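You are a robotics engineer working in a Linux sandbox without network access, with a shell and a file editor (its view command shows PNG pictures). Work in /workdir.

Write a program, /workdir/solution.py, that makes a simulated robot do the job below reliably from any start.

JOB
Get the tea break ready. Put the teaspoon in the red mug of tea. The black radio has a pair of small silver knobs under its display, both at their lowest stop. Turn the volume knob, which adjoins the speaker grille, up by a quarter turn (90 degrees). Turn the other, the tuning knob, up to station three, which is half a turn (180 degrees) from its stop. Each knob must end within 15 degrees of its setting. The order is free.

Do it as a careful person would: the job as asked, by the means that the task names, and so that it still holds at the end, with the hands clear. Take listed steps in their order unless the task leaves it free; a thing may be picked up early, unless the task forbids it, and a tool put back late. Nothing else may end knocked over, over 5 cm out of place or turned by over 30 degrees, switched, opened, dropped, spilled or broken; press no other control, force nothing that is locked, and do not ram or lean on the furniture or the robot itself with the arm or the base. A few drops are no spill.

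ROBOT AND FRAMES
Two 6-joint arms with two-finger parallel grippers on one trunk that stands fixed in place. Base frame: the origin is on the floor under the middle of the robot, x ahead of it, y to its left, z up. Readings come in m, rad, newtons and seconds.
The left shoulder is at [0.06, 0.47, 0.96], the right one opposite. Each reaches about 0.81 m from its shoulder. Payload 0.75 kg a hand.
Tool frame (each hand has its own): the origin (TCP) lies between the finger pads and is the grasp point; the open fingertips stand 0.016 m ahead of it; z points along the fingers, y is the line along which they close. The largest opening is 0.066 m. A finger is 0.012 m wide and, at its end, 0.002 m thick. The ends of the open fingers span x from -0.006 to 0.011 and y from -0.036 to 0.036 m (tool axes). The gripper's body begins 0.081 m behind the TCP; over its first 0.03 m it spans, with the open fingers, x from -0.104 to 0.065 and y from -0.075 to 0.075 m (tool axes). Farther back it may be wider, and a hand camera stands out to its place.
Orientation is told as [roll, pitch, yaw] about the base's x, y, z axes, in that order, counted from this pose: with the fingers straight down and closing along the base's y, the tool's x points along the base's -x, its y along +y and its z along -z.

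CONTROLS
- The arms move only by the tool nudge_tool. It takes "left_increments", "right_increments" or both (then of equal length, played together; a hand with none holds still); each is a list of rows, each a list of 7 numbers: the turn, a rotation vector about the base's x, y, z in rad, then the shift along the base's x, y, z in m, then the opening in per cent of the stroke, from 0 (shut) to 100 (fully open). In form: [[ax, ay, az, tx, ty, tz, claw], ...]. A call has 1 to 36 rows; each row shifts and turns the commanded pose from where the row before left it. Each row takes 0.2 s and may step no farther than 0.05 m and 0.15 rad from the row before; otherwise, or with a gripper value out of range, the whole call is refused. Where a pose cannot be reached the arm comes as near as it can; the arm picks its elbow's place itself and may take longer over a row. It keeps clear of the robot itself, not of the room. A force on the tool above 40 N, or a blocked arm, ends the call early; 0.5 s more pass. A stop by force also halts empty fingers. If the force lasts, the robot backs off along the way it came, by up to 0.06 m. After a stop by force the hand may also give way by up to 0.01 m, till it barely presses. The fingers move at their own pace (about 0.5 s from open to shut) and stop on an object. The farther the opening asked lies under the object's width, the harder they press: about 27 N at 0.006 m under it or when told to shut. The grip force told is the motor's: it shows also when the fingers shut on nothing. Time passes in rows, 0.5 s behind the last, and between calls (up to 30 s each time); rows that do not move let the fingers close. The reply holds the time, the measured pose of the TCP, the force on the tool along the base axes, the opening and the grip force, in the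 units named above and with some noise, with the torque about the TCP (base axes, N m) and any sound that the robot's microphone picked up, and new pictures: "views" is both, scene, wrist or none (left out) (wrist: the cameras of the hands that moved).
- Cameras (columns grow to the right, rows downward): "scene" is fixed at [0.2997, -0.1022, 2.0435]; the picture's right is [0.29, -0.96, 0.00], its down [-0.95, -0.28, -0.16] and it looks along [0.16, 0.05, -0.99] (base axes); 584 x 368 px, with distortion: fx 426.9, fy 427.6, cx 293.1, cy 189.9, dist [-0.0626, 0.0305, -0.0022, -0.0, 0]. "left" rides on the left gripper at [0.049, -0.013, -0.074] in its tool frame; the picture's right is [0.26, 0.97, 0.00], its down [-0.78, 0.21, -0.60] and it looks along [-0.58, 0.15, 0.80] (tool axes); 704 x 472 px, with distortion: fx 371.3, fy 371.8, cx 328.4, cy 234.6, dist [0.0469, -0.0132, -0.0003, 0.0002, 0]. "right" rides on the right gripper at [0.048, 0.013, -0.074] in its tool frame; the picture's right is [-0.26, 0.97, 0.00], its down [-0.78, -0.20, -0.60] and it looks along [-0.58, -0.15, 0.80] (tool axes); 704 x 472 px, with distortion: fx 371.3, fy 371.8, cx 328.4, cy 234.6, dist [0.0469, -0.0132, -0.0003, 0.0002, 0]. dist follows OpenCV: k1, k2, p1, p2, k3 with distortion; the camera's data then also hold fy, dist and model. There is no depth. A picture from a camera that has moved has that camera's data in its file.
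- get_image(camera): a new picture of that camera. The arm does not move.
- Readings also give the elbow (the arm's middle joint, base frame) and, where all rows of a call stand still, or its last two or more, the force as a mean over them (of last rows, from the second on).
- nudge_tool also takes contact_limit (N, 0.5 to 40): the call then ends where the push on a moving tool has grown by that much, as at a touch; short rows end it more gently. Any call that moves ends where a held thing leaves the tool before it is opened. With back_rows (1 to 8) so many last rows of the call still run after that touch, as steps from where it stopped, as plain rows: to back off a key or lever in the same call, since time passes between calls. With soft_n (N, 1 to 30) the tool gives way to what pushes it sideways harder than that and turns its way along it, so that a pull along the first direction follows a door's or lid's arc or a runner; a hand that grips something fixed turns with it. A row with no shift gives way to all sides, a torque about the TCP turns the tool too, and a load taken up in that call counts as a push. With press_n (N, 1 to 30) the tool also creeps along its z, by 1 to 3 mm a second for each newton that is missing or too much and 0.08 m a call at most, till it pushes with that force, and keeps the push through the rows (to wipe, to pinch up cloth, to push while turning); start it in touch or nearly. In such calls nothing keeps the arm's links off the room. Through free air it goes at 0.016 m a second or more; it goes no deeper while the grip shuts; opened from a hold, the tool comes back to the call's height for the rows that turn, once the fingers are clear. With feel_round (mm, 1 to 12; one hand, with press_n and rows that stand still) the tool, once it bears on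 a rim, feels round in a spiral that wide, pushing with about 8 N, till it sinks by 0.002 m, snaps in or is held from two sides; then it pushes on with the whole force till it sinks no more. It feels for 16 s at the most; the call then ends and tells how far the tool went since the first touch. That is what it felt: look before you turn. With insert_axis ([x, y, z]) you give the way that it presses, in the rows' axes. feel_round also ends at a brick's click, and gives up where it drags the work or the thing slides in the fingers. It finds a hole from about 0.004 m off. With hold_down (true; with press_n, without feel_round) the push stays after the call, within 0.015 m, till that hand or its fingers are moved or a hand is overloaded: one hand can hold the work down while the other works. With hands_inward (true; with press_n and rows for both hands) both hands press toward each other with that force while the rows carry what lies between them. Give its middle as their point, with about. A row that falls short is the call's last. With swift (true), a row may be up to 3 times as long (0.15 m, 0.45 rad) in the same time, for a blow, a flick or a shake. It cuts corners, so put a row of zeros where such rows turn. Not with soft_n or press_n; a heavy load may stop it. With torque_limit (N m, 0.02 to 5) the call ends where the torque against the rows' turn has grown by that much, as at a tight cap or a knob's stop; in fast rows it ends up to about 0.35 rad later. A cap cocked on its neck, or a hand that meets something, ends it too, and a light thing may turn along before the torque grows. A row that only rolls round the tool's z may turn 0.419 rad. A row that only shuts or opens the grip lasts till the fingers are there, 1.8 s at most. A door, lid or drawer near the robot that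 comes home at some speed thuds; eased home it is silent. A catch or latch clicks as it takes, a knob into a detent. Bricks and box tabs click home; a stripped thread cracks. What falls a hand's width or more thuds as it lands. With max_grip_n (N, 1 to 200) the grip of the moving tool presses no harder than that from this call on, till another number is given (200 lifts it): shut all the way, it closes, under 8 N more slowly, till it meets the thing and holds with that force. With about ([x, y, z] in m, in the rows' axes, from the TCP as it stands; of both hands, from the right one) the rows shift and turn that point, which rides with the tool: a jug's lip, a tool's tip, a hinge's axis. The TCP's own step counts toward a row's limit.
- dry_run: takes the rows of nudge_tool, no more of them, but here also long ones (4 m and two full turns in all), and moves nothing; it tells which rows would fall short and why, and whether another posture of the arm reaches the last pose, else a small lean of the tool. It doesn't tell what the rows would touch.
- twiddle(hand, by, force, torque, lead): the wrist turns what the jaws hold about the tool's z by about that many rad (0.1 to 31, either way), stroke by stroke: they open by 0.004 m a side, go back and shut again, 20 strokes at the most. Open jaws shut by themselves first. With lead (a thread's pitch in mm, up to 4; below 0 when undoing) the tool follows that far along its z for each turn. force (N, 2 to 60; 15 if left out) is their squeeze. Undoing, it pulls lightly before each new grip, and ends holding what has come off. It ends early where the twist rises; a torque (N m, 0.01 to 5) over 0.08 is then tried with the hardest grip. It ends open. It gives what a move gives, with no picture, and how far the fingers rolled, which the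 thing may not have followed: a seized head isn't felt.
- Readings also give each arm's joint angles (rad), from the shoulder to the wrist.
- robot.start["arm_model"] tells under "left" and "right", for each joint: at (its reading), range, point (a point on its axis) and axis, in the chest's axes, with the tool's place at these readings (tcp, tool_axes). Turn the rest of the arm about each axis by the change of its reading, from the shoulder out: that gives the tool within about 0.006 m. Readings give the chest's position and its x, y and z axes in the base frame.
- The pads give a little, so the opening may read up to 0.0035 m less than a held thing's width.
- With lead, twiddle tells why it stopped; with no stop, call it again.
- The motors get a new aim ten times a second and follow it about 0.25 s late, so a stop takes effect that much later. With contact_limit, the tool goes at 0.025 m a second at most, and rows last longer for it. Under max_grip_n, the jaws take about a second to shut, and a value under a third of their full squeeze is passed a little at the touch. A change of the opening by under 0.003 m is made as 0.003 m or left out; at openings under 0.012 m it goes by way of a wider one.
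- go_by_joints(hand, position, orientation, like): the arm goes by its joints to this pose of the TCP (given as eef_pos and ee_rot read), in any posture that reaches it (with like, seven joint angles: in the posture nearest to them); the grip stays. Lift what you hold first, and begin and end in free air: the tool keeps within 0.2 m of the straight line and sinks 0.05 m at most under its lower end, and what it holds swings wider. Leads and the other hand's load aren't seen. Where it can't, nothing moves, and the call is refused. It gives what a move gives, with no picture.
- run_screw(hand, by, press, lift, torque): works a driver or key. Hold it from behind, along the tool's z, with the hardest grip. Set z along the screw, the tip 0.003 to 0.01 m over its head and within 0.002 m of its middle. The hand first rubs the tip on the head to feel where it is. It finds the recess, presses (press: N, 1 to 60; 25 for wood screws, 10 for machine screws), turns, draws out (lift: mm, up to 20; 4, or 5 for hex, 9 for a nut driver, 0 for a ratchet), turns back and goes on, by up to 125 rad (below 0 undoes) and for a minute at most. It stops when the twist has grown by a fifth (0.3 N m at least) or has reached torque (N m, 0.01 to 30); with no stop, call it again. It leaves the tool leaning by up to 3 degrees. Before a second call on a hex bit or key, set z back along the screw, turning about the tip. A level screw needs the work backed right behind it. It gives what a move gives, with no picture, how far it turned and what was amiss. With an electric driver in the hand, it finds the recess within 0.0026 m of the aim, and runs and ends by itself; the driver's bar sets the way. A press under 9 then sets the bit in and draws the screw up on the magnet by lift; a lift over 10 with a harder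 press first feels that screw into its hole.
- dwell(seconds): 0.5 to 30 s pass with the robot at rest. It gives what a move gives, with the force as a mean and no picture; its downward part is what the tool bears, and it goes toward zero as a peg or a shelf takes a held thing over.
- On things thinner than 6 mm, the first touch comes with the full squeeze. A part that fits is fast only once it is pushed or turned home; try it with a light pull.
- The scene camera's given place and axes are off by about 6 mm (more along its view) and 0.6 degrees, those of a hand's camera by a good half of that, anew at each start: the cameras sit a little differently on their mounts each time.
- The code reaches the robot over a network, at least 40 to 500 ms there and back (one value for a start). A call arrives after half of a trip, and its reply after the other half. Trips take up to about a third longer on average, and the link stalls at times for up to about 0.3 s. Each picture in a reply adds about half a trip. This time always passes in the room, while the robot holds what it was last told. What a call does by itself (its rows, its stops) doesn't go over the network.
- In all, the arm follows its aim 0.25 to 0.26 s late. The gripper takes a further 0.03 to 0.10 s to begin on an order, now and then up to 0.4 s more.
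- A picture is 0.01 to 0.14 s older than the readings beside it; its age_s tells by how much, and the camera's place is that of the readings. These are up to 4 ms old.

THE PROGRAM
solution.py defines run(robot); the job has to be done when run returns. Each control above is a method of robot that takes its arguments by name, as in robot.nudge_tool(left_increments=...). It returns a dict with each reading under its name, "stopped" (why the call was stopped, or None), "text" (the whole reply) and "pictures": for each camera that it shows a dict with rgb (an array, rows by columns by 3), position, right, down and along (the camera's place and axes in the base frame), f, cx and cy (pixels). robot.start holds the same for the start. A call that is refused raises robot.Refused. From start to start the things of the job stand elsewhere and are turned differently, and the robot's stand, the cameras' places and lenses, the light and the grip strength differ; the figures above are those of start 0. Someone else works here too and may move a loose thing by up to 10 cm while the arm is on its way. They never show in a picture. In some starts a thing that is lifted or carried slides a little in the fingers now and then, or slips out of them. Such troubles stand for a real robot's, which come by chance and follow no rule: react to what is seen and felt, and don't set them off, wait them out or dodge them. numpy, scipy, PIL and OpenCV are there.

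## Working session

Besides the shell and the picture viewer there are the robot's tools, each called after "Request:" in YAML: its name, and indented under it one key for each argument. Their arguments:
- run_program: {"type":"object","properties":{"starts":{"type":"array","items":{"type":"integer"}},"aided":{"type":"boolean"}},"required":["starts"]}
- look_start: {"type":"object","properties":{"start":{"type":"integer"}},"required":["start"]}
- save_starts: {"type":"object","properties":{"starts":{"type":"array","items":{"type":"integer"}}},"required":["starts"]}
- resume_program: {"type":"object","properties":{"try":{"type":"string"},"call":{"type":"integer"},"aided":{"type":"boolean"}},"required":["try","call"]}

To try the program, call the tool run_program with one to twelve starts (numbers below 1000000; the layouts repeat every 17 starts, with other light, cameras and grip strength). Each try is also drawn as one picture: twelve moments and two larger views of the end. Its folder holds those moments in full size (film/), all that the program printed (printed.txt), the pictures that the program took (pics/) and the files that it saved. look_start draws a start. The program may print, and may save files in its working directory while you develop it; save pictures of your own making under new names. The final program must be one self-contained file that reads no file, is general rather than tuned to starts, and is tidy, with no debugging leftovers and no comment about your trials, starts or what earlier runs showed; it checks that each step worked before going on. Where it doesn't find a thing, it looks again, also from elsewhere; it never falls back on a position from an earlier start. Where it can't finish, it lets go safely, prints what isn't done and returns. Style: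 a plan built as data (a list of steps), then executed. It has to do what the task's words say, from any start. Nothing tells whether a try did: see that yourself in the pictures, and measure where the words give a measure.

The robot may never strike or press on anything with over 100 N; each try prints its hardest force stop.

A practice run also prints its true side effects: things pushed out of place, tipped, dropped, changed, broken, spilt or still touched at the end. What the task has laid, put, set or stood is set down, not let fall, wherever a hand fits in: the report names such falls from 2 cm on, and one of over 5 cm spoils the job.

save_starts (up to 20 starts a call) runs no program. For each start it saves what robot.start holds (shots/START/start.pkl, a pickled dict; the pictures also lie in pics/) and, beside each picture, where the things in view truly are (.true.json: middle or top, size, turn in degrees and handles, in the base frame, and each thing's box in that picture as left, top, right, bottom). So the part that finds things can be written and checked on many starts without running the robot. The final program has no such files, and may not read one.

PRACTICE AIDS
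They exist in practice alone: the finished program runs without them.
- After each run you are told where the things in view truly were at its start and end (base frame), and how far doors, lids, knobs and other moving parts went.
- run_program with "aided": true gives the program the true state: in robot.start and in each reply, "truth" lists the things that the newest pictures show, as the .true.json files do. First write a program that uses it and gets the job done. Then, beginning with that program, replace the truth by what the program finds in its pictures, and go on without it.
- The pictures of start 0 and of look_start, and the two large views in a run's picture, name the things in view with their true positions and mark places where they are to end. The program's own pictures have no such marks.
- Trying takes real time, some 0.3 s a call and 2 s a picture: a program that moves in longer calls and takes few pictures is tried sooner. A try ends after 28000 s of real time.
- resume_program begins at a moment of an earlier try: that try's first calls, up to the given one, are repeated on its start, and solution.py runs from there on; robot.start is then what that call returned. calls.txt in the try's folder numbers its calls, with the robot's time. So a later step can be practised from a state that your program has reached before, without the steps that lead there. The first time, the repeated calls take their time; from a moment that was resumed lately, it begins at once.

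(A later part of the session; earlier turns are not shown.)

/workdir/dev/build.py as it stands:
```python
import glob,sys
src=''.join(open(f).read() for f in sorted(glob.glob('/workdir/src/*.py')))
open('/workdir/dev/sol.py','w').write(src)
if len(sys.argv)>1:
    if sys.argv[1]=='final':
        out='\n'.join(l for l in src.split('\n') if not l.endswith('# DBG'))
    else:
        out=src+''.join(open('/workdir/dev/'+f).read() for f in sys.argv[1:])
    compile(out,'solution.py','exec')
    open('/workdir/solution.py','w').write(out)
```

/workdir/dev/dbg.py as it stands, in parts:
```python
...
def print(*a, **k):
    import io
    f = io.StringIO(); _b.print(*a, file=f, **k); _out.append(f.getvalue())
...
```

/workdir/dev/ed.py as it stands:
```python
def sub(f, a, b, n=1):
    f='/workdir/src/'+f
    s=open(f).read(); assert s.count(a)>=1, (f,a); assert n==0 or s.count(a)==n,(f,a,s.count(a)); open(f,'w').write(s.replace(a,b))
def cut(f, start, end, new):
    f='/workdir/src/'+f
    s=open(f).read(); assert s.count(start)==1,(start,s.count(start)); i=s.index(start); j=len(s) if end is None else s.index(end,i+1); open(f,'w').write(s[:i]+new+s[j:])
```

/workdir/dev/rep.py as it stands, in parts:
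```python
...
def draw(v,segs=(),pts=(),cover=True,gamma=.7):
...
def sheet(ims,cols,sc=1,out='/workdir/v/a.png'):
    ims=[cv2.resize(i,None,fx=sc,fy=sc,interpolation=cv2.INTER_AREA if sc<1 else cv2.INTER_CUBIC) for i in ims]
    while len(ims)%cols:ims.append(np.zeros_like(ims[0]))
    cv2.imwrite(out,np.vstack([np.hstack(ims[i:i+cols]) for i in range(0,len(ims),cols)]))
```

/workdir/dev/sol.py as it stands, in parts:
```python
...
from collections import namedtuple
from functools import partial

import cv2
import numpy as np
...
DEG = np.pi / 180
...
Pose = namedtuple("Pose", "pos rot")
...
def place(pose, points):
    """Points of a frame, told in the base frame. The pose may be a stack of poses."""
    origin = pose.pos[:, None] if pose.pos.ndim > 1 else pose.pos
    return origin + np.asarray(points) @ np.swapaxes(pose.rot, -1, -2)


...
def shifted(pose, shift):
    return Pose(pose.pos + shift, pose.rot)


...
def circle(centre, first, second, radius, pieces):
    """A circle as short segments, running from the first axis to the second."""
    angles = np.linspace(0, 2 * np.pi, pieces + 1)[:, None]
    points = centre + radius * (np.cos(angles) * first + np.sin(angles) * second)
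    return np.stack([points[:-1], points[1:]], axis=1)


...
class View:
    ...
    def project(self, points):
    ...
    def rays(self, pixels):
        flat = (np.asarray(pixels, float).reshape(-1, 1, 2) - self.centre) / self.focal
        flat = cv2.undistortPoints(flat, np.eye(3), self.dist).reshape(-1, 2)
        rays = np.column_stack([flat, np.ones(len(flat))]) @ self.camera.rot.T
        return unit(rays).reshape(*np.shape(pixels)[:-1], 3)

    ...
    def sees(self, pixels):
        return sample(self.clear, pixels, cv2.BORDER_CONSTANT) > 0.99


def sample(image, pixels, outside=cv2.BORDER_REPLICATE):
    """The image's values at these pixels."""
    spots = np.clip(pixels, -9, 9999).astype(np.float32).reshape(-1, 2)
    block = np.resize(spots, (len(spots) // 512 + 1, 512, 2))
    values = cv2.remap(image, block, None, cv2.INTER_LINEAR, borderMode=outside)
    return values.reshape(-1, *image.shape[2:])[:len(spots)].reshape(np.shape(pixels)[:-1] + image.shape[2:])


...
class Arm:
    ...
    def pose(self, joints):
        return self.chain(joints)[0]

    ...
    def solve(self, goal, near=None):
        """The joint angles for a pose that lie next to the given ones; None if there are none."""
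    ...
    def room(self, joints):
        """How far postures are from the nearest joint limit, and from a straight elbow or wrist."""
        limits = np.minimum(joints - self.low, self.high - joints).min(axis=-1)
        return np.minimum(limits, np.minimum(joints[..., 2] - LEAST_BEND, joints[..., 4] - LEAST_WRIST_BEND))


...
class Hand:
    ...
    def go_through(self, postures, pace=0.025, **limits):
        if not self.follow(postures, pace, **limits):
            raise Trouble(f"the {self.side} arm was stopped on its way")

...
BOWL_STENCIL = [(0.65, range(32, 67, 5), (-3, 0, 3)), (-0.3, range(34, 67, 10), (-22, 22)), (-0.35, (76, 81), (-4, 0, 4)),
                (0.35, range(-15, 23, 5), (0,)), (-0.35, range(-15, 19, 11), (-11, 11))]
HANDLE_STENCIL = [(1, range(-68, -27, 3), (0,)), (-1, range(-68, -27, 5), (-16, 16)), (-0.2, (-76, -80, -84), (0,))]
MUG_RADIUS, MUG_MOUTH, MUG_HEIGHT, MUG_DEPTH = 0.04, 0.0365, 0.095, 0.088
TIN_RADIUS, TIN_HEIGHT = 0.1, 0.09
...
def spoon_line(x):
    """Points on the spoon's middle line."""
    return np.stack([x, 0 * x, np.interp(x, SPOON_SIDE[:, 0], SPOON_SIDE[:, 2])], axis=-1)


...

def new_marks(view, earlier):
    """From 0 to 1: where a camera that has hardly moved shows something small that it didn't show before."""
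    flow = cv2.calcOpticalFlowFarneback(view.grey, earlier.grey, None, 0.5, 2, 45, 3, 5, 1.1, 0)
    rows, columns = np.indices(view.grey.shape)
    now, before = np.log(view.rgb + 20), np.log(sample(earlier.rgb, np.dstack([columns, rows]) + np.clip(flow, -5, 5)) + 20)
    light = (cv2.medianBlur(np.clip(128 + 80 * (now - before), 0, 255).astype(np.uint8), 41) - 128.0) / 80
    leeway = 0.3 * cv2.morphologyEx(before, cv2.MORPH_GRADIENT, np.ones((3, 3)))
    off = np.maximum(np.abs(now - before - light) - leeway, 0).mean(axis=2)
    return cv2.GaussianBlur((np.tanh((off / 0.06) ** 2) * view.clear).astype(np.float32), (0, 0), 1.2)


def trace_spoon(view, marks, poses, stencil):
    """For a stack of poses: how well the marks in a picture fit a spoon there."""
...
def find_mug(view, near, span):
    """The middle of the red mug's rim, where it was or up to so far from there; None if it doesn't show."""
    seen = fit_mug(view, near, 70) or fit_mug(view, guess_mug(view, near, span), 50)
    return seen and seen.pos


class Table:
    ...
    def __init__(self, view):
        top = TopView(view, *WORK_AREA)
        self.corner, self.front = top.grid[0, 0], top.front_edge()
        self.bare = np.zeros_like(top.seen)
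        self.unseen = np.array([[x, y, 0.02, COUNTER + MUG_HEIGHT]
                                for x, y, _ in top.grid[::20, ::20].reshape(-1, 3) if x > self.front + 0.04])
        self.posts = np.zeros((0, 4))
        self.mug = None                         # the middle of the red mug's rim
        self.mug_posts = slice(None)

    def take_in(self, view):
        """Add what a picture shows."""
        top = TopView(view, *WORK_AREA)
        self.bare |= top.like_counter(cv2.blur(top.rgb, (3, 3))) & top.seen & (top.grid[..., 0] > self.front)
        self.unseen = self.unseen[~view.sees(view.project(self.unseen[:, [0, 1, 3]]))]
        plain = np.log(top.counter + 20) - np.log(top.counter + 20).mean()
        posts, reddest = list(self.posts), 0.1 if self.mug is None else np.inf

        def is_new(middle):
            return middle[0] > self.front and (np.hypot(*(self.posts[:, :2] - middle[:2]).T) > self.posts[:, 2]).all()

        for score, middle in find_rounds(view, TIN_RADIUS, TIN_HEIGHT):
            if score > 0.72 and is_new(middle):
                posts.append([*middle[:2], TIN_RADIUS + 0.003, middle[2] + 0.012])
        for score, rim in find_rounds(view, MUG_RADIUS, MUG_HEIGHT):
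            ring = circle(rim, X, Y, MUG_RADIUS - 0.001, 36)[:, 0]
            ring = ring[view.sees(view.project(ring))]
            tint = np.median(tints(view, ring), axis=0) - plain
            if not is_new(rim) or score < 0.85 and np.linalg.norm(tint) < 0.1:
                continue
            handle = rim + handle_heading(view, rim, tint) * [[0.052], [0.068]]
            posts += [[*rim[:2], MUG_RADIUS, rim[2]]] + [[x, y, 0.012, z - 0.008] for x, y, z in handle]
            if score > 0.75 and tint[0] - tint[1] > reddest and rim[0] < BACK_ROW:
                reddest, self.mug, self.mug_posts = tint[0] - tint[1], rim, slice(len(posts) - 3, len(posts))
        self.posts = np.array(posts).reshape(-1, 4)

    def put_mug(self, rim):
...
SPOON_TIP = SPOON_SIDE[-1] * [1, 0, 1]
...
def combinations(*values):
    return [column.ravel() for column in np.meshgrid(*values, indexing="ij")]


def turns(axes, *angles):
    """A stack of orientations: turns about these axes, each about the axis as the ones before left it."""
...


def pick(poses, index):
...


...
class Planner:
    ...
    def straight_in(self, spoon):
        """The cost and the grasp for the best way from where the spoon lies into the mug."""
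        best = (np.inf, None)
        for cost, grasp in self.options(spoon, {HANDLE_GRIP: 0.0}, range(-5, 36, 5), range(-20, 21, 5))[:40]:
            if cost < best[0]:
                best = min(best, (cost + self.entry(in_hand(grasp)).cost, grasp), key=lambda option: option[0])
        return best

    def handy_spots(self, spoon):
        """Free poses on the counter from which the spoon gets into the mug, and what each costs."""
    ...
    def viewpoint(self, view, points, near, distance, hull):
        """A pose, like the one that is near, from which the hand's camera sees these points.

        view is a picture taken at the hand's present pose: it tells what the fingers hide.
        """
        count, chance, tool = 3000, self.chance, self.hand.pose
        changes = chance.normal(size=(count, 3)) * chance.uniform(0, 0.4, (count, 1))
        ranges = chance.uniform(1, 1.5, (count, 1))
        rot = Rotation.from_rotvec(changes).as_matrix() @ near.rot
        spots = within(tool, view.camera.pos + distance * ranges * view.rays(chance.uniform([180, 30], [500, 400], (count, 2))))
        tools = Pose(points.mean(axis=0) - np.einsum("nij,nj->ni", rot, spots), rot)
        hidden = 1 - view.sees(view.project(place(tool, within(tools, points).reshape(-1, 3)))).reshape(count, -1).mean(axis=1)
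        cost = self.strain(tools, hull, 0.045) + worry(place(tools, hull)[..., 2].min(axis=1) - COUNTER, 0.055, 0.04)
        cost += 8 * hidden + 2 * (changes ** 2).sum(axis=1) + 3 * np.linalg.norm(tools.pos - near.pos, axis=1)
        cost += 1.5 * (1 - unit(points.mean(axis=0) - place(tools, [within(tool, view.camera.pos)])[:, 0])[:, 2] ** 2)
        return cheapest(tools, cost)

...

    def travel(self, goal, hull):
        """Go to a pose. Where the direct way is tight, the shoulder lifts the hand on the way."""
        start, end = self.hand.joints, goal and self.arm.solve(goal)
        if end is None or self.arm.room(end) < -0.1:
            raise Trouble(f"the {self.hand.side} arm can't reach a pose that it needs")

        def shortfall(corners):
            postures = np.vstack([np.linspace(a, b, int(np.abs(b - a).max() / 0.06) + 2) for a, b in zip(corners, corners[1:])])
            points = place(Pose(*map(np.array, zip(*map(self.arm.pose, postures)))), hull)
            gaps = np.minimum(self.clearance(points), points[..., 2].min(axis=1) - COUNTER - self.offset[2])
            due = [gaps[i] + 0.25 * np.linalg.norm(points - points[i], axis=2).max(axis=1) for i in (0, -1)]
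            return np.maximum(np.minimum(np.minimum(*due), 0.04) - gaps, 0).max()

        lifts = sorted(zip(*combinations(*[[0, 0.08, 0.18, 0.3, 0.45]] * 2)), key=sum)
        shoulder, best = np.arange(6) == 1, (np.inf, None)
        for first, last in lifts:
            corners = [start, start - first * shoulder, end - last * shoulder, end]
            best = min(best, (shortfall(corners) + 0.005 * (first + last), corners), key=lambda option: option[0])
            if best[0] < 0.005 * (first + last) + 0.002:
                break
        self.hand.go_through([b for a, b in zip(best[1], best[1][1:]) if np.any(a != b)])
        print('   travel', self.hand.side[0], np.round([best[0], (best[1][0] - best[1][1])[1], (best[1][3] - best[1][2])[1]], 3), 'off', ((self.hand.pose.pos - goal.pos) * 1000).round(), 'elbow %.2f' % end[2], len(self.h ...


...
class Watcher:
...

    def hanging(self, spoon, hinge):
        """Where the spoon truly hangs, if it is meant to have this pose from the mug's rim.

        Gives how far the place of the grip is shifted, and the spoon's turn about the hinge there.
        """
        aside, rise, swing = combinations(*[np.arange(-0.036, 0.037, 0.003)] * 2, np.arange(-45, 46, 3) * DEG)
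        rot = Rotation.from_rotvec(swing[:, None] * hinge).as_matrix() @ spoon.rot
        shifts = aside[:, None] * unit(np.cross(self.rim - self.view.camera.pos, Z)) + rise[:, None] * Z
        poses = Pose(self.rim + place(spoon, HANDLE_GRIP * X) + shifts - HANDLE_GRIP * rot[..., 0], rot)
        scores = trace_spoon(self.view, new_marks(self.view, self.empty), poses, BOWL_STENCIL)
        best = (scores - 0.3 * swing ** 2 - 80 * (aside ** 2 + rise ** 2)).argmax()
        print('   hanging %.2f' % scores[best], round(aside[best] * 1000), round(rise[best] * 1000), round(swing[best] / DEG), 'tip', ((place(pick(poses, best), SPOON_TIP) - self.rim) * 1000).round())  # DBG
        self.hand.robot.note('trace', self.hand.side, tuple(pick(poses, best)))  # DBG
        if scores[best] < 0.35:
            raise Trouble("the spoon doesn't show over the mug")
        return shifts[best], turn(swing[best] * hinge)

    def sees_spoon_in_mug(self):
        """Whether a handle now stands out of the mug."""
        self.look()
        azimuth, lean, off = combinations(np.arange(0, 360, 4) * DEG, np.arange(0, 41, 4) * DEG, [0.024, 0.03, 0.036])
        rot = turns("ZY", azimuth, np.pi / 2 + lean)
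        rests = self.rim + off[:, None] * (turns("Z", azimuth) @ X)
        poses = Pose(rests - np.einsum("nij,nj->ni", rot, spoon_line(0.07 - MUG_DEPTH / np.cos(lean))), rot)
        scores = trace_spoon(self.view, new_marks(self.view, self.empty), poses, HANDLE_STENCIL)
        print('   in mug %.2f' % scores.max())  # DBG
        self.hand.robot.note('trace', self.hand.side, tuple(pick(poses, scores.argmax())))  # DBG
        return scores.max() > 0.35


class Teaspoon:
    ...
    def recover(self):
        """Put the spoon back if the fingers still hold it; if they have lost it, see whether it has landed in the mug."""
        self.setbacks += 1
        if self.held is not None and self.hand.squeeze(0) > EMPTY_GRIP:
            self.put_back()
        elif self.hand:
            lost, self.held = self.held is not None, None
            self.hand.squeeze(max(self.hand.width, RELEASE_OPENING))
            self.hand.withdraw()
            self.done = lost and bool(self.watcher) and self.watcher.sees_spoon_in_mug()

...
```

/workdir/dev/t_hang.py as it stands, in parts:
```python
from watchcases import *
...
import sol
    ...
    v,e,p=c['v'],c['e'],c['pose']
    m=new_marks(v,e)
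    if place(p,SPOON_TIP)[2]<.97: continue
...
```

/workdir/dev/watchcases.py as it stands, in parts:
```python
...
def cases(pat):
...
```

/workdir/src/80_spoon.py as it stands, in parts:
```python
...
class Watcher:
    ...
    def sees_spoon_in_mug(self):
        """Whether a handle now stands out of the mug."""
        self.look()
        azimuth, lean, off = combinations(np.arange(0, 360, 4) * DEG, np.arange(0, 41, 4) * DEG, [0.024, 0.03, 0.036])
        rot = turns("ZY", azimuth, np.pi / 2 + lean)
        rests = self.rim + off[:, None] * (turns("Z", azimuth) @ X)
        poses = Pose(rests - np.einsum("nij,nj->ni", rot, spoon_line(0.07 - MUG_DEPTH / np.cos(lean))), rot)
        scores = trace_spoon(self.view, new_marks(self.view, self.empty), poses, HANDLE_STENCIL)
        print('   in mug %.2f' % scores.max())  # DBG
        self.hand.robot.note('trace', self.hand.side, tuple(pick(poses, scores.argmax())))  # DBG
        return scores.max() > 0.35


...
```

View /workdir/v/a.png

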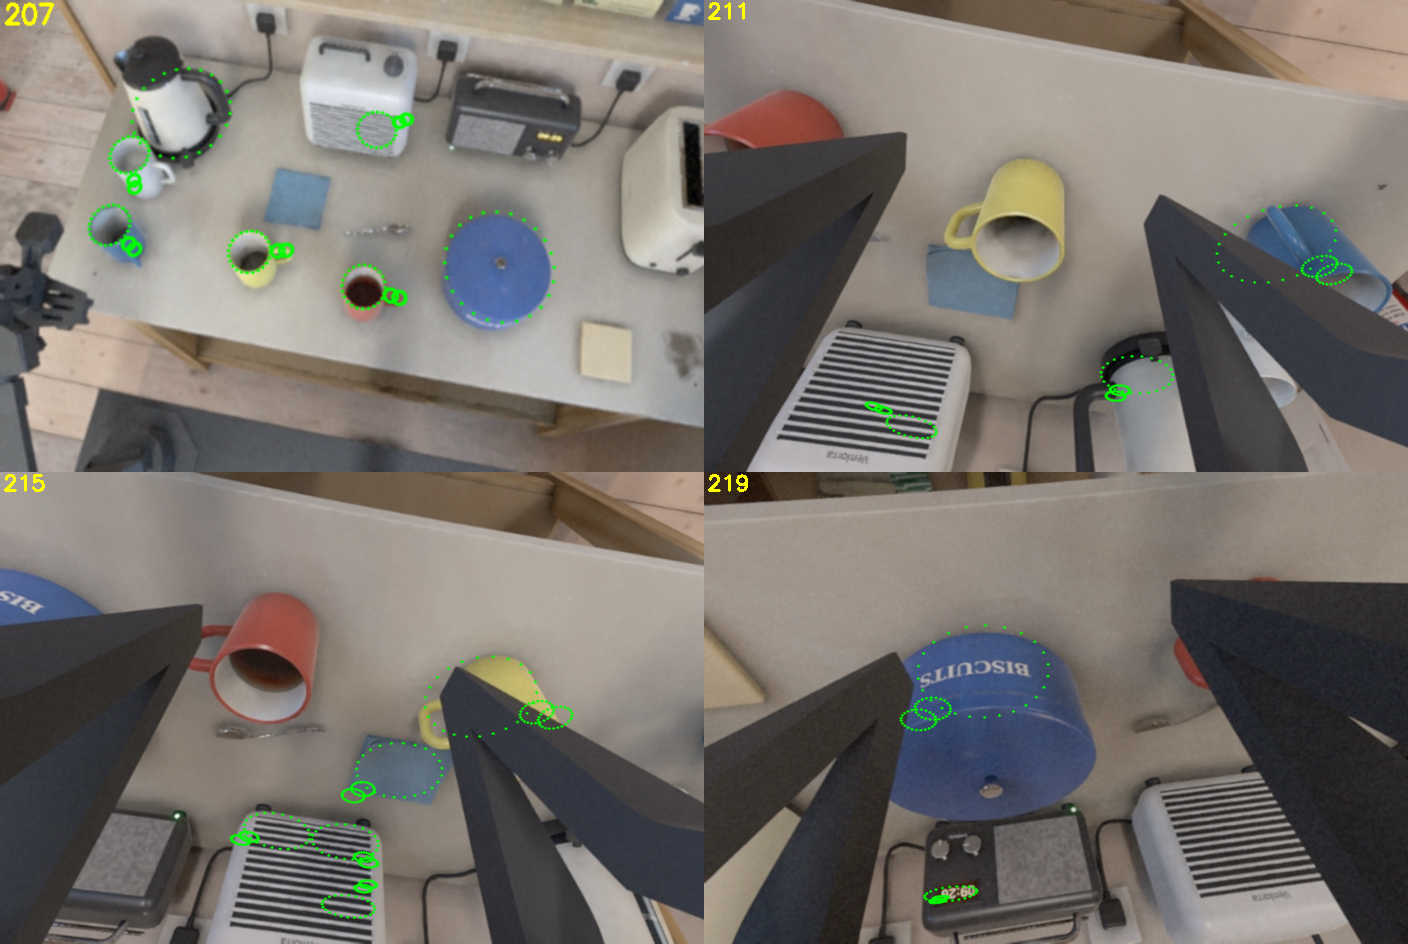

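```bash
cd /workdir/dev; cat ed.py; python3 - <<'E'
from ed import *
sub('60_table_eye.py','''def new_marks(view, earlier):
    """From 0 to 1: where a camera that has hardly moved shows something small that it didn't show before."""
    flow = cv2.calcOpticalFlowFarneback(view.grey, earlier.grey, None, 0.5, 2, 45, 3, 5, 1.1, 0)
    rows, columns = np.indices(view.grey.shape)
    now, before = np.log(view.rgb + 20), np.log(sample(earlier.rgb, np.dstack([columns, rows]) + np.clip(flow, -5, 5)) + 20)
''','''def new_marks(view, earlier, distance):
    """From 0 to 1: where a camera that has hardly moved shows something small that it didn't show before.

    distance tells about how far away the things in the picture are.
    """
    pixels = np.dstack(np.indices(view.grey.shape)[::-1])
    origins = earlier.project(view.camera.pos + distance * view.rays(pixels))
    flow = cv2.calcOpticalFlowFarneback(view.grey, sample(earlier.grey, origins), None, 0.5, 2, 45, 3, 5, 1.1, 0)
    now, before = np.log(view.rgb + 20), np.log(sample(earlier.rgb, origins + np.clip(flow, -7, 7)) + 20)
''')
sub('60_table_eye.py','''HANDLE_STENCIL = [(1, range(-68, -27, 3), (0,)), (-1, range(-68, -27, 5), (-16, 16)), (-0.2, (-76, -80, -84), (0,))]
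''','''HANDLE_STENCILS = [[(1, range(first, first + 14, 2), (0,)), (-1, range(-68, -27, 5), (-16, 16))] for first in (-66, -52, -38)]
''')
sub('60_table_eye.py','''        self.posts = np.zeros((0, 4))
''','''        self.posts, self.views = np.zeros((0, 4)), []
''')
sub('60_table_eye.py','''            return middle[0] > self.front and (np.hypot(*(self.posts[:, :2] - middle[:2]).T) > self.posts[:, 2]).all()
''','''            shown = any(earlier.sees(earlier.project(middle)) for earlier in self.views)
            apart = np.hypot(*(self.posts[:, :2] - middle[:2]).T) > self.posts[:, 2]
            return middle[0] > self.front and not shown and apart.all()
''')
sub('60_table_eye.py','''        self.posts = np.array(posts).reshape(-1, 4)
''','''        self.posts, self.views = np.array(posts).reshape(-1, 4), [*self.views, view]
''')
sub('80_spoon.py','''    def hanging(self, spoon, hinge):''','''    def marks(self):
        return new_marks(self.view, self.empty, 1.3 * np.linalg.norm(self.rim - self.view.camera.pos))

    def hanging(self, spoon, hinge):''')
sub('80_spoon.py','trace_spoon(self.view, new_marks(self.view, self.empty), poses, BOWL_STENCIL)','trace_spoon(self.view, self.marks(), poses, BOWL_STENCIL)')
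sub('80_spoon.py','''        scores = trace_spoon(self.view, new_marks(self.view, self.empty), poses, HANDLE_STENCIL)
''','''        marks = self.marks()
        scores = np.min([trace_spoon(self.view, marks, poses, stencil) for stencil in HANDLE_STENCILS], axis=0)
''')
sub('80_spoon.py','''            lost, self.held = self.held is not None, None
''','''            over_mug = self.held is not None and np.linalg.norm(self.hand.pose.pos - self.table.mug - 0.08 * Z) < 0.11
            self.held = None
''')
sub('80_spoon.py','self.done = lost and bool','self.done = over_mug and bool')
cut('70_spoon_plan.py','''        lifts = sorted(''','''        self.hand.go_through([b for''','''        best = (np.inf, None)
        for (first, up), (last, down) in sorted(product(self.lifts(start), self.lifts(end)), key=lambda p: p[0][0] + p[1][0]):
            corners = [start, up, down, end]
            best = min(best, (shortfall(corners) + 0.005 * (first + last), corners), key=lambda option: option[0])
            if best[0] < 0.005 * (first + last) + 0.002:
                break
''')
sub('70_spoon_plan.py','''    def travel(self, goal, hull):
        """Go to a pose. Where the direct way is tight, the shoulder lifts the hand on the way."""''','''    def lifts(self, joints):
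        """A posture and others with the hand higher, by the shoulder alone or straight up; each with its cost."""
        options = [(0.0, joints)]
        for rise in (0.08, 0.18, 0.3, 0.45):
            options.append((rise, joints - rise * (np.arange(6) == 1)))
            straight = self.arm.solve(shifted(self.arm.pose(joints), 0.33 * rise * Z), joints)
            if straight is not None and self.arm.room(straight) > 0 and straight[2] > self.least_bend:
                options.append((rise + 0.01, straight))
        return options

    def travel(self, goal, hull):
        """Go to a pose. Where the direct way is tight, the hand is lifted on the way."""''')
sub('10_core.py','from functools import partial\n','from functools import partial\nfrom itertools import product\n')
E
python3 build.py; cat > t_reg.py <<'E'
from watchcases import *
from sol import *
import time
ims=[]
for c in cases(sys.argv[1]):
    v,e,p=c['v'],c['e'],c['pose']
    if place(p,SPOON_TIP)[2]>.97: continue
    rim=find_mug(v,place(p,SPOON_TIP)*[1,1,0]+1.005*Z,.1)
    t=time.time();m=new_marks(v,e,1.3*np.linalg.norm(rim-v.camera.pos));t=time.time()-t
    azimuth, lean, off = combinations(np.arange(0, 360, 4) * DEG, np.arange(0, 41, 4) * DEG, [0.024, 0.03, 0.036])
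    rot = turns("ZY", azimuth, np.pi / 2 + lean)
    rests = rim + off[:, None] * (turns("Z", azimuth) @ X)
    poses = Pose(rests - np.einsum("nij,nj->ni", rot, spoon_line(0.07 - MUG_DEPTH / np.cos(lean))), rot)
    sc=np.min([trace_spoon(v, m, poses, s) for s in HANDLE_STENCILS],0);q=pick(poses,sc.argmax())
    print(c['run'],c['i'],'%.2f  %.1fs'%(sc.max(),t))
    im=np.repeat((m*255).astype(np.uint8)[...,None],3,2).copy()
    for u in v.project(place(q,spoon_line(np.linspace(-.068,-.028,5)))):cv2.circle(im,tuple(u.astype(int)),2,(0,0,255),-1)
    ims.append(np.vstack([draw(v,cover=False)[80:300,260:450],im[80:300,260:450]]))
sheet(ims,min(len(ims),11),.8)
E
python3 t_reg.py '02[34]*'
```

```text
def sub(f, a, b, n=1):
    f='/workdir/src/'+f
    s=open(f).read(); assert s.count(a)>=1, (f,a); assert n==0 or s.count(a)==n,(f,a,s.count(a)); open(f,'w').write(s.replace(a,b))
def cut(f, start, end, new):
    f='/workdir/src/'+f
    s=open(f).read(); assert s.count(start)==1,(start,s.count(start)); i=s.index(start); j=len(s) if end is None else s.index(end,i+1); open(f,'w').write(s[:i]+new+s[j:])
023_start114 133 0.89  0.2s
023_start115 41 0.78  0.1s
023_start116 91 0.75  0.1s
023_start117 41 0.43  0.1s
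023_start118 43 0.69  0.1s
023_start119 96 0.68  0.1s
024_start10 192 0.22  0.1s
024_start10 295 0.87  0.1s
024_start13 244 0.93  0.1s
024_start8 249 0.19  0.1s
024_start9 275 0.84  0.1s
```

```bash
cd /workdir/dev; python3 - <<'E'
from ed import *
sub('80_spoon.py','        return scores.max() > 0.35','        return scores.max() > 0.3')
E
python3 build.py; sed -i 's/m=new_marks(v,e)/m=new_marks(v,e,.23)/' t_hang.py; python3 t_hang.py '02[34]*'; python3 build.py dbg.py x12.py
```

```text
114 123 0.80 rival 0.39 [0. 0. 0.] | 115 31 0.67 rival 0.32 [0. 0. 0.] | 116 78 0.75 rival 0.40 [-0.  0.  0.] | 116 81 0.79 rival 0.50 [-0.  0.  0.] | 117 31 0.82 rival 0.39 [-0.  0.  0.] | 118 33 0.76 rival 0.43 [-0.  0.  0.] | 119 80 0.72 rival 0.61 [-0.  0.  0.] | 119 83 0.70 rival 0.61 [-0.  0.  0.] | 119 86 0.84 rival 0.49 [-0.  0.  0.] | 10 285 0.75 rival 0.56 [ 5. -4. -0.] | 13 234 0.88 rival 0.47 [0. 0. 0.] | 9 265 0.70 rival 0.50 [-0.  0.  0.] | 
```

Request:
run_program:
  starts: [8,10,14,15,16,17]
  aided: false

```text
start 8: the program ran to its end; ended at 228 s after 148 calls; force stops 0; side effects: none; picture: runs/025_start8/film.png
truly, at the start (base frame, m): teaspoon middle [0.506, 0.133, 0.917], turned -3.0 degrees; red mug middle [0.331, -0.009, 0.958], turned 79.0 degrees; site radio volume knob middle [0.721, -0.252, 0.966], turned to 0.0 degrees (shut 0.0, open 270.0); site radio tuning knob middle [0.721, -0.299, 0.966], turned to 0.0 degrees (shut 0.0, open 270.0); lid middle [0.46, -0.2, 0.998], turned -90.0 degrees; blue mug middle [0.388, 0.536, 0.958], turned -130.0 degrees; biscuit tin middle [0.46, -0.2, 0.952], turned -90.0 degrees; yellow mug middle [0.406, 0.252, 0.958], turned -70.0 degrees; milk mug middle [0.54, 0.531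, 0.965], turned -90.0 degrees; kettle switch middle [0.584, 0.462, 0.948], turned to 0.0 degrees (shut 0.0, open 14.0); bread slice middle [0.36, -0.44, 0.917]; kettle lid middle [0.681, 0.514, 1.125], turned to -0.0 degrees (shut 0.0, open 82.0); kettle middle [0.68, 0.486, 1.024], turned -90.0 degrees; blue dish cloth middle [0.56, 0.22, 0.913], its own corners [[0.5, 0.281, 0.911], [0.499, 0.276, 0.913], [0.502, 0.275, 0.914], [0.506, 0.28, 0.916]], 26% lying open
truly, at the end (base frame, m): teaspoon middle [0.346, -0.03, 0.979], turned 137.0 degrees; red mug middle [0.331, -0.009, 0.958], turned 79.0 degrees; site radio volume knob middle [0.721, -0.254, 0.966], turned to 90.0 degrees (shut 0.0, open 270.0); site radio tuning knob middle [0.722, -0.301, 0.966], turned to 180.1 degrees (shut 0.0, open 270.0); blue mug middle [0.388, 0.536, 0.958], turned -130.0 degrees; bread slice middle [0.36, -0.44, 0.917]; milk mug middle [0.54, 0.531, 0.965], turned -90.0 degrees; toaster browning dial middle [0.531, -0.58, 0.948], turned to 100.0 degrees (shut 0.0, open 250.0); toaster cancel button middle [0.535, -0.52, 0.948], slid to -0.0 (shut 0.0, open 0.002); yellow mug middle [0.406, 0.252, 0.958], turned -70.0 degrees; kettle switch middle [0.584, 0.462, 0.948], turned to 0.0 degrees (shut 0.0, open 14.0); toaster lever middle [0.641, -0.55, 1.036], slid to -0.0 (shut 0.0, open 0.076); kettle lid middle [0.681, 0.514, 1.125], turned to -0.0 degrees (shut 0.0, open 82.0); lid middle [0.46, -0.2, 0.998], turned -90.0 degrees
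truly, parts that move: site radio volume knob turns from 0 (shut) to 270 (open) degrees: 0 at the start, 0 to 98.9 on the way, 90 at the end; site radio tuning knob turns from 0 (shut) to 270 (open) degrees: 0 at the start, 0 to 180.1 on the way, 180.1 at the end; kettle switch turns from 0 (shut) to 14 (open) degrees: 0 at the start, 0 to 0 on the way, 0 at the end; kettle lid turns from 0 (shut) to 82 (open) degrees: -0 at the start, -0 to -0 on the way, -0 at the end; toaster lever slides from 0 (shut) to 76 (open) mm: -0 at the start, -0 to -0 on the way, -0 at the end; toaster browning dial turns from 0 (shut) to 250 (open) degrees: 100 at the start, 100 to 100 on the way, 100 at the end; toaster cancel button slides from 0 (shut) to 2 (open) mm: -0 at the start, -0 to -0 on the way, -0 at the end; fan heater heat dial turns from 0 (shut) to 120 (open) degrees: 0 at the start, 0 to 0 on the way, 0 at the end
The tea break is ready.

calls 149

start 10: the program ran to its end; ended at 423 s after 255 calls; force stops 0; side effects: none; picture: runs/025_start10/film.png
truly, at the start (base frame, m): teaspoon middle [0.487, 0.152, 0.917], turned -170.0 degrees; red mug middle [0.453, 0.043, 0.958], turned 66.0 degrees; site radio volume knob middle [0.721, -0.202, 0.966], turned to 0.0 degrees (shut 0.0, open 270.0); site radio tuning knob middle [0.721, -0.249, 0.966], turned to 0.0 degrees (shut 0.0, open 270.0); lid middle [0.46, -0.15, 0.998], turned -90.0 degrees; blue mug middle [0.388, 0.586, 0.958], turned -130.0 degrees; yellow mug middle [0.406, 0.302, 0.958], turned -70.0 degrees; biscuit tin middle [0.46, -0.15, 0.952], turned -90.0 degrees; milk mug middle [0.54, 0.581, 0.965], turned -90.0 degrees; kettle switch middle [0.584, 0.512,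 0.948], turned to 0.0 degrees (shut 0.0, open 14.0); bread slice middle [0.36, -0.39, 0.917]; kettle lid middle [0.681, 0.564, 1.125], turned to -0.0 degrees (shut 0.0, open 82.0); blue dish cloth middle [0.56, 0.27, 0.913], its own corners [[0.5, 0.331, 0.911], [0.499, 0.326, 0.913], [0.502, 0.325, 0.914], [0.506, 0.33, 0.916]], 26% lying open; kettle middle [0.68, 0.536, 1.024], turned -90.0 degrees
truly, at the end (base frame, m): teaspoon middle [0.466, 0.013, 0.981], turned 156.0 degrees; red mug middle [0.453, 0.043, 0.958], turned 66.0 degrees; site radio volume knob middle [0.721, -0.204, 0.966], turned to 89.9 degrees (shut 0.0, open 270.0); site radio tuning knob middle [0.721, -0.251, 0.966], turned to 179.7 degrees (shut 0.0, open 270.0); blue mug middle [0.388, 0.586, 0.958], turned -130.0 degrees; bread slice middle [0.36, -0.39, 0.917]; yellow mug middle [0.406, 0.302, 0.958], turned -70.0 degrees; toaster browning dial middle [0.531, -0.53, 0.948], turned to 100.0 degrees (shut 0.0, open 250.0); milk mug middle [0.54, 0.581, 0.965], turned -90.0 degrees; toaster cancel button middle [0.535, -0.47, 0.948], slid to -0.0 (shut 0.0, open 0.002); kettle switch middle [0.584, 0.512, 0.948], turned to 0.0 degrees (shut 0.0, open 14.0); toaster lever middle [0.641, -0.5, 1.036], slid to -0.0 (shut 0.0, open 0.076); kettle lid middle [0.681, 0.564, 1.125], turned to -0.0 degrees (shut 0.0, open 82.0); microwave door middle [0.258, -0.934, 0.992], turned to 0.0 degrees (shut 0.0, open 100.0)
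truly, parts that move: site radio volume knob turns from 0 (shut) to 270 (open) degrees: 0 at the start, 0 to 96 on the way, 89.9 at the end; site radio tuning knob turns from 0 (shut) to 270 (open) degrees: 0 at the start, 0 to 179.7 on the way, 179.7 at the end; kettle switch turns from 0 (shut) to 14 (open) degrees: 0 at the start, 0 to 0 on the way, 0 at the end; kettle lid turns from 0 (shut) to 82 (open) degrees: -0 at the start, -0 to -0 on the way, -0 at the end; toaster lever slides from 0 (shut) to 76 (open) mm: -0 at the start, -0 to -0 on the way, -0 at the end; toaster browning dial turns from 0 (shut) to 250 (open) degrees: 100 at the start, 100 to 100 on the way, 100 at the end; fan heater heat dial turns from 0 (shut) to 120 (open) degrees: 0 at the start, 0 to 0 on the way, 0 at the end; toaster cancel button slides from 0 (shut) to 2 (open) mm: -0 at the start, -0 to -0 on the way, -0 at the end
put the teaspoon in the red mug: the left arm was stopped on its way
put the teaspoon in the red mug: the fingers missed the spoon
put the teaspoon in the red mug: the spoon doesn't show under the hand
put the teaspoon in the red mug: the spoon doesn't show under the hand
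put the teaspoon in the red mug: the spoon doesn't show under the hand
The tea break is ready.

calls 256

start 14: the program ran to its end; ended at 275 s after 180 calls; force stops 0; side effects: none; picture: runs/025_start14/film.png
truly, at the start (base frame, m): teaspoon middle [0.535, 0.131, 0.917], turned 93.0 degrees; red mug middle [0.379, 0.052, 0.958], turned 154.0 degrees; site radio volume knob middle [0.771, -0.202, 0.966], turned to 0.0 degrees (shut 0.0, open 270.0); site radio tuning knob middle [0.771, -0.249, 0.966], turned to 0.0 degrees (shut 0.0, open 270.0); lid middle [0.51, -0.15, 0.998], turned -90.0 degrees; blue mug middle [0.438, 0.586, 0.958], turned -130.0 degrees; yellow mug middle [0.456, 0.302, 0.958], turned -70.0 degrees; biscuit tin middle [0.51, -0.15, 0.952], turned -90.0 degrees; bread slice middle [0.41, -0.39, 0.917]; milk mug middle [0.59, 0.581, 0.965], turned -90.0 degrees; kettle switch middle [0.634, 0.512, 0.948], turned to 0.0 degrees (shut 0.0, open 14.0); kettle lid middle [0.731, 0.564, 1.125], turned to -0.0 degrees (shut 0.0, open 82.0)
truly, at the end (base frame, m): teaspoon middle [0.416, 0.037, 0.98], turned -169.0 degrees; red mug middle [0.379, 0.052, 0.958], turned 154.0 degrees; site radio volume knob middle [0.769, -0.202, 0.966], turned to 90.0 degrees (shut 0.0, open 270.0); site radio tuning knob middle [0.769, -0.249, 0.966], turned to 179.5 degrees (shut 0.0, open 270.0); blue mug middle [0.438, 0.586, 0.958], turned -130.0 degrees; bread slice middle [0.41, -0.39, 0.917]; yellow mug middle [0.456, 0.302, 0.958], turned -70.0 degrees; toaster browning dial middle [0.581, -0.53, 0.948], turned to 100.0 degrees (shut 0.0, open 250.0); milk mug middle [0.59, 0.581, 0.965], turned -90.0 degrees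; toaster cancel button middle [0.585, -0.47, 0.948], slid to -0.0 (shut 0.0, open 0.002); kettle switch middle [0.634, 0.512, 0.948], turned to 0.0 degrees (shut 0.0, open 14.0); microwave door middle [0.308, -0.934, 0.992], turned to 0.0 degrees (shut 0.0, open 100.0)
truly, parts that move: site radio volume knob turns from 0 (shut) to 270 (open) degrees: 0 at the start, 0 to 90 on the way, 90 at the end; site radio tuning knob turns from 0 (shut) to 270 (open) degrees: 0 at the start, 0 to 186.6 on the way, 179.5 at the end; kettle switch turns from 0 (shut) to 14 (open) degrees: 0 at the start, 0 to 0 on the way, 0 at the end; kettle lid turns from 0 (shut) to 82 (open) degrees: -0 at the start, -0 to -0 on the way, -0 at the end; toaster lever slides from 0 (shut) to 76 (open) mm: -0 at the start, -0 to -0 on the way, -0 at the end; toaster browning dial turns from 0 (shut) to 250 (open) degrees: 100 at the start, 100 to 100 on the way, 100 at the end; fan heater heat dial turns from 0 (shut) to 120 (open) degrees: 0 at the start, 0 to 0 on the way, 0 at the end; microwave door turns from 0 (shut) to 100 (open) degrees: 0 at the start, 0 to 0 on the way, 0 at the end
The tea break is ready.

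calls 181

start 15: the program ran to its end; ended at 200 s after 122 calls; force stops 0; side effects: none; picture: runs/025_start15/film.png
truly, at the start (base frame, m): teaspoon middle [0.43, 0.18, 0.917], turned 0.0 degrees; red mug middle [0.469, 0.075, 0.958], turned 61.0 degrees; site radio volume knob middle [0.771, -0.202, 0.966], turned to 0.0 degrees (shut 0.0, open 270.0); site radio tuning knob middle [0.771, -0.249, 0.966], turned to 0.0 degrees (shut 0.0, open 270.0); blue mug middle [0.438, 0.586, 0.958], turned -130.0 degrees; yellow mug middle [0.456, 0.302, 0.958], turned -70.0 degrees; lid middle [0.51, -0.15, 0.998], turned -90.0 degrees; biscuit tin middle [0.51, -0.15, 0.952], turned -90.0 degrees; milk mug middle [0.59, 0.581, 0.965], turned -90.0 degrees; bread slice middle [0.41, -0.39, 0.917]; kettle switch middle [0.634, 0.512, 0.948], turned to 0.0 degrees (shut 0.0, open 14.0); kettle lid middle [0.731, 0.564, 1.125], turned to -0.0 degrees (shut 0.0, open 82.0)
truly, at the end (base frame, m): teaspoon middle [0.479, 0.044, 0.981], turned 133.0 degrees; red mug middle [0.469, 0.075, 0.958], turned 61.0 degrees; site radio volume knob middle [0.77, -0.203, 0.966], turned to 89.9 degrees (shut 0.0, open 270.0); site radio tuning knob middle [0.77, -0.25, 0.966], turned to 179.5 degrees (shut 0.0, open 270.0); blue mug middle [0.438, 0.586, 0.958], turned -130.0 degrees; bread slice middle [0.41, -0.39, 0.917]; yellow mug middle [0.456, 0.302, 0.958], turned -70.0 degrees; toaster browning dial middle [0.581, -0.53, 0.948], turned to 100.0 degrees (shut 0.0, open 250.0); milk mug middle [0.59, 0.581, 0.965], turned -90.0 degrees; toaster cancel button middle [0.585, -0.47, 0.948], slid to -0.0 (shut 0.0, open 0.002); microwave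 door middle [0.308, -0.934, 0.992], turned to 0.0 degrees (shut 0.0, open 100.0); kettle switch middle [0.634, 0.512, 0.948], turned to 0.0 degrees (shut 0.0, open 14.0)
truly, parts that move: site radio volume knob turns from 0 (shut) to 270 (open) degrees: 0 at the start, 0 to 89.9 on the way, 89.9 at the end; site radio tuning knob turns from 0 (shut) to 270 (open) degrees: 0 at the start, 0 to 185.1 on the way, 179.5 at the end; kettle switch turns from 0 (shut) to 14 (open) degrees: 0 at the start, 0 to 0 on the way, 0 at the end; kettle lid turns from 0 (shut) to 82 (open) degrees: -0 at the start, -0 to -0 on the way, -0 at the end; toaster lever slides from 0 (shut) to 76 (open) mm: -0 at the start, -0 to -0 on the way, -0 at the end; toaster browning dial turns from 0 (shut) to 250 (open) degrees: 100 at the start, 100 to 100 on the way, 100 at the end; toaster cancel button slides from 0 (shut) to 2 (open) mm: -0 at the start, -0 to -0 on the way, -0 at the end; fan heater heat dial turns from 0 (shut) to 120 (open) degrees: 0 at the start, 0 to 0 on the way, 0 at the end
The tea break is ready.

calls 123

start 16: the program ran to its end; ended at 264 s after 148 calls; force stops 0; side effects: none; picture: runs/025_start16/film.png
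truly, at the start (base frame, m): teaspoon middle [0.296, 0.007, 0.917], turned -103.0 degrees; red mug middle [0.462, -0.046, 0.958], turned 7.0 degrees; site radio volume knob middle [0.721, -0.302, 0.966], turned to 0.0 degrees (shut 0.0, open 270.0); site radio tuning knob middle [0.721, -0.349, 0.966], turned to 0.0 degrees (shut 0.0, open 270.0); blue mug middle [0.388, 0.486, 0.958], turned -130.0 degrees; lid middle [0.46, -0.25, 0.998], turned -90.0 degrees; biscuit tin middle [0.46, -0.25, 0.952], turned -90.0 degrees; milk mug middle [0.54, 0.481, 0.965], turned -90.0 degrees; yellow mug middle [0.406, 0.202, 0.958], turned -70.0 degrees; kettle switch middle [0.584, 0.412, 0.948], turned to 0.0 degrees (shut 0.0, open 14.0); kettle lid middle [0.681, 0.464, 1.125], turned to -0.0 degrees (shut 0.0, open 82.0); bread slice middle [0.36, -0.49, 0.917]; kettle middle [0.68, 0.436, 1.024], turned -90.0 degrees
truly, at the end (base frame, m): teaspoon middle [0.46, -0.059, 0.979], turned 116.0 degrees; red mug middle [0.462, -0.046, 0.958], turned 7.0 degrees; site radio volume knob middle [0.72, -0.303, 0.966], turned to 90.1 degrees (shut 0.0, open 270.0); site radio tuning knob middle [0.72, -0.35, 0.966], turned to 179.5 degrees (shut 0.0, open 270.0); blue mug middle [0.388, 0.486, 0.958], turned -130.0 degrees; bread slice middle [0.36, -0.49, 0.917]; milk mug middle [0.54, 0.481, 0.965], turned -90.0 degrees; toaster cancel button middle [0.535, -0.57, 0.948], slid to -0.0 (shut 0.0, open 0.002); toaster browning dial middle [0.531, -0.63, 0.948], turned to 100.0 degrees (shut 0.0, open 250.0); lid middle [0.46, -0.25, 0.998], turned -90.0 degrees; yellow mug middle [0.406, 0.202, 0.958], turned -70.0 degrees; kettle switch middle [0.584, 0.412, 0.948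], turned to 0.0 degrees (shut 0.0, open 14.0); toaster lever middle [0.641, -0.6, 1.036], slid to -0.0 (shut 0.0, open 0.076); biscuit tin middle [0.46, -0.25, 0.952], turned -90.0 degrees; kettle lid middle [0.681, 0.464, 1.125], turned to -0.0 degrees (shut 0.0, open 82.0)
truly, parts that move: site radio volume knob turns from 0 (shut) to 270 (open) degrees: 0 at the start, 0 to 91.3 on the way, 90.1 at the end; site radio tuning knob turns from 0 (shut) to 270 (open) degrees: 0 at the start, 0 to 186.9 on the way, 179.5 at the end; kettle switch turns from 0 (shut) to 14 (open) degrees: 0 at the start, 0 to 0 on the way, 0 at the end; kettle lid turns from 0 (shut) to 82 (open) degrees: -0 at the start, -0 to -0 on the way, -0 at the end; toaster cancel button slides from 0 (shut) to 2 (open) mm: -0 at the start, -0 to -0 on the way, -0 at the end; toaster lever slides from 0 (shut) to 76 (open) mm: -0 at the start, -0 to -0 on the way, -0 at the end; toaster browning dial turns from 0 (shut) to 250 (open) degrees: 100 at the start, 100 to 100 on the way, 100 at the end; fan heater heat dial turns from 0 (shut) to 120 (open) degrees: 0 at the start, 0 to 0 on the way, 0 at the end
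put the teaspoon in the red mug: the spoon doesn't show under the hand
The tea break is ready.

calls 149

start 17: the program ran to its end; ended at 334 s after 168 calls; force stops 0; side effects: none; picture: runs/025_start17/film.png
truly, at the start (base frame, m): teaspoon middle [0.545, 0.14, 0.917], turned 120.0 degrees; red mug middle [0.368, 0.077, 0.958], turned 111.0 degrees; site radio volume knob middle [0.771, -0.202, 0.966], turned to 0.0 degrees (shut 0.0, open 270.0); site radio tuning knob middle [0.771, -0.249, 0.966], turned to 0.0 degrees (shut 0.0, open 270.0); blue mug middle [0.438, 0.586, 0.958], turned -130.0 degrees; lid middle [0.51, -0.15, 0.998], turned -90.0 degrees; yellow mug middle [0.456, 0.303, 0.958], turned -70.0 degrees; biscuit tin middle [0.51, -0.15, 0.952], turned -90.0 degrees; milk mug middle [0.59, 0.581, 0.965], turned -90.0 degrees; bread slice middle [0.41, -0.39, 0.917]; kettle switch middle [0.633, 0.513, 0.948], turned to 0.0 degrees (shut 0.0, open 14.0)
truly, at the end (base frame, m): teaspoon middle [0.399, 0.052, 0.982], turned 138.0 degrees; red mug middle [0.368, 0.077, 0.958], turned 111.0 degrees; site radio volume knob middle [0.772, -0.203, 0.966], turned to 90.0 degrees (shut 0.0, open 270.0); site radio tuning knob middle [0.772, -0.25, 0.966], turned to 180.6 degrees (shut 0.0, open 270.0); bread slice middle [0.41, -0.39, 0.917]; yellow mug middle [0.456, 0.303, 0.958], turned -70.0 degrees; toaster browning dial middle [0.582, -0.53, 0.948], turned to 100.0 degrees (shut 0.0, open 250.0); toaster cancel button middle [0.585, -0.47, 0.948], slid to -0.0 (shut 0.0, open 0.002); microwave door middle [0.308, -0.934, 0.992], turned to 0.0 degrees (shut 0.0, open 100.0)
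truly, parts that move: site radio volume knob turns from 0 (shut) to 270 (open) degrees: 0 at the start, 0 to 90.9 on the way, 90 at the end; site radio tuning knob turns from 0 (shut) to 270 (open) degrees: 0 at the start, 0 to 189 on the way, 180.6 at the end; kettle switch turns from 0 (shut) to 14 (open) degrees: 0 at the start, 0 to 0 on the way, 0 at the end; toaster browning dial turns from 0 (shut) to 250 (open) degrees: 100 at the start, 100 to 100 on the way, 100 at the end; toaster lever slides from 0 (shut) to 76 (open) mm: -0 at the start, -0 to -0 on the way, -0 at the end; toaster cancel button slides from 0 (shut) to 2 (open) mm: -0 at the start, -0 to -0 on the way, -0 at the end; fan heater heat dial turns from 0 (shut) to 120 (open) degrees: 0 at the start, 0 to 0 on the way, 0 at the end; microwave door turns from 0 (shut) to 100 (open) degrees: 0 at the start, 0 to 0 on the way, 0 at the end
The tea break is ready.

calls 169
```

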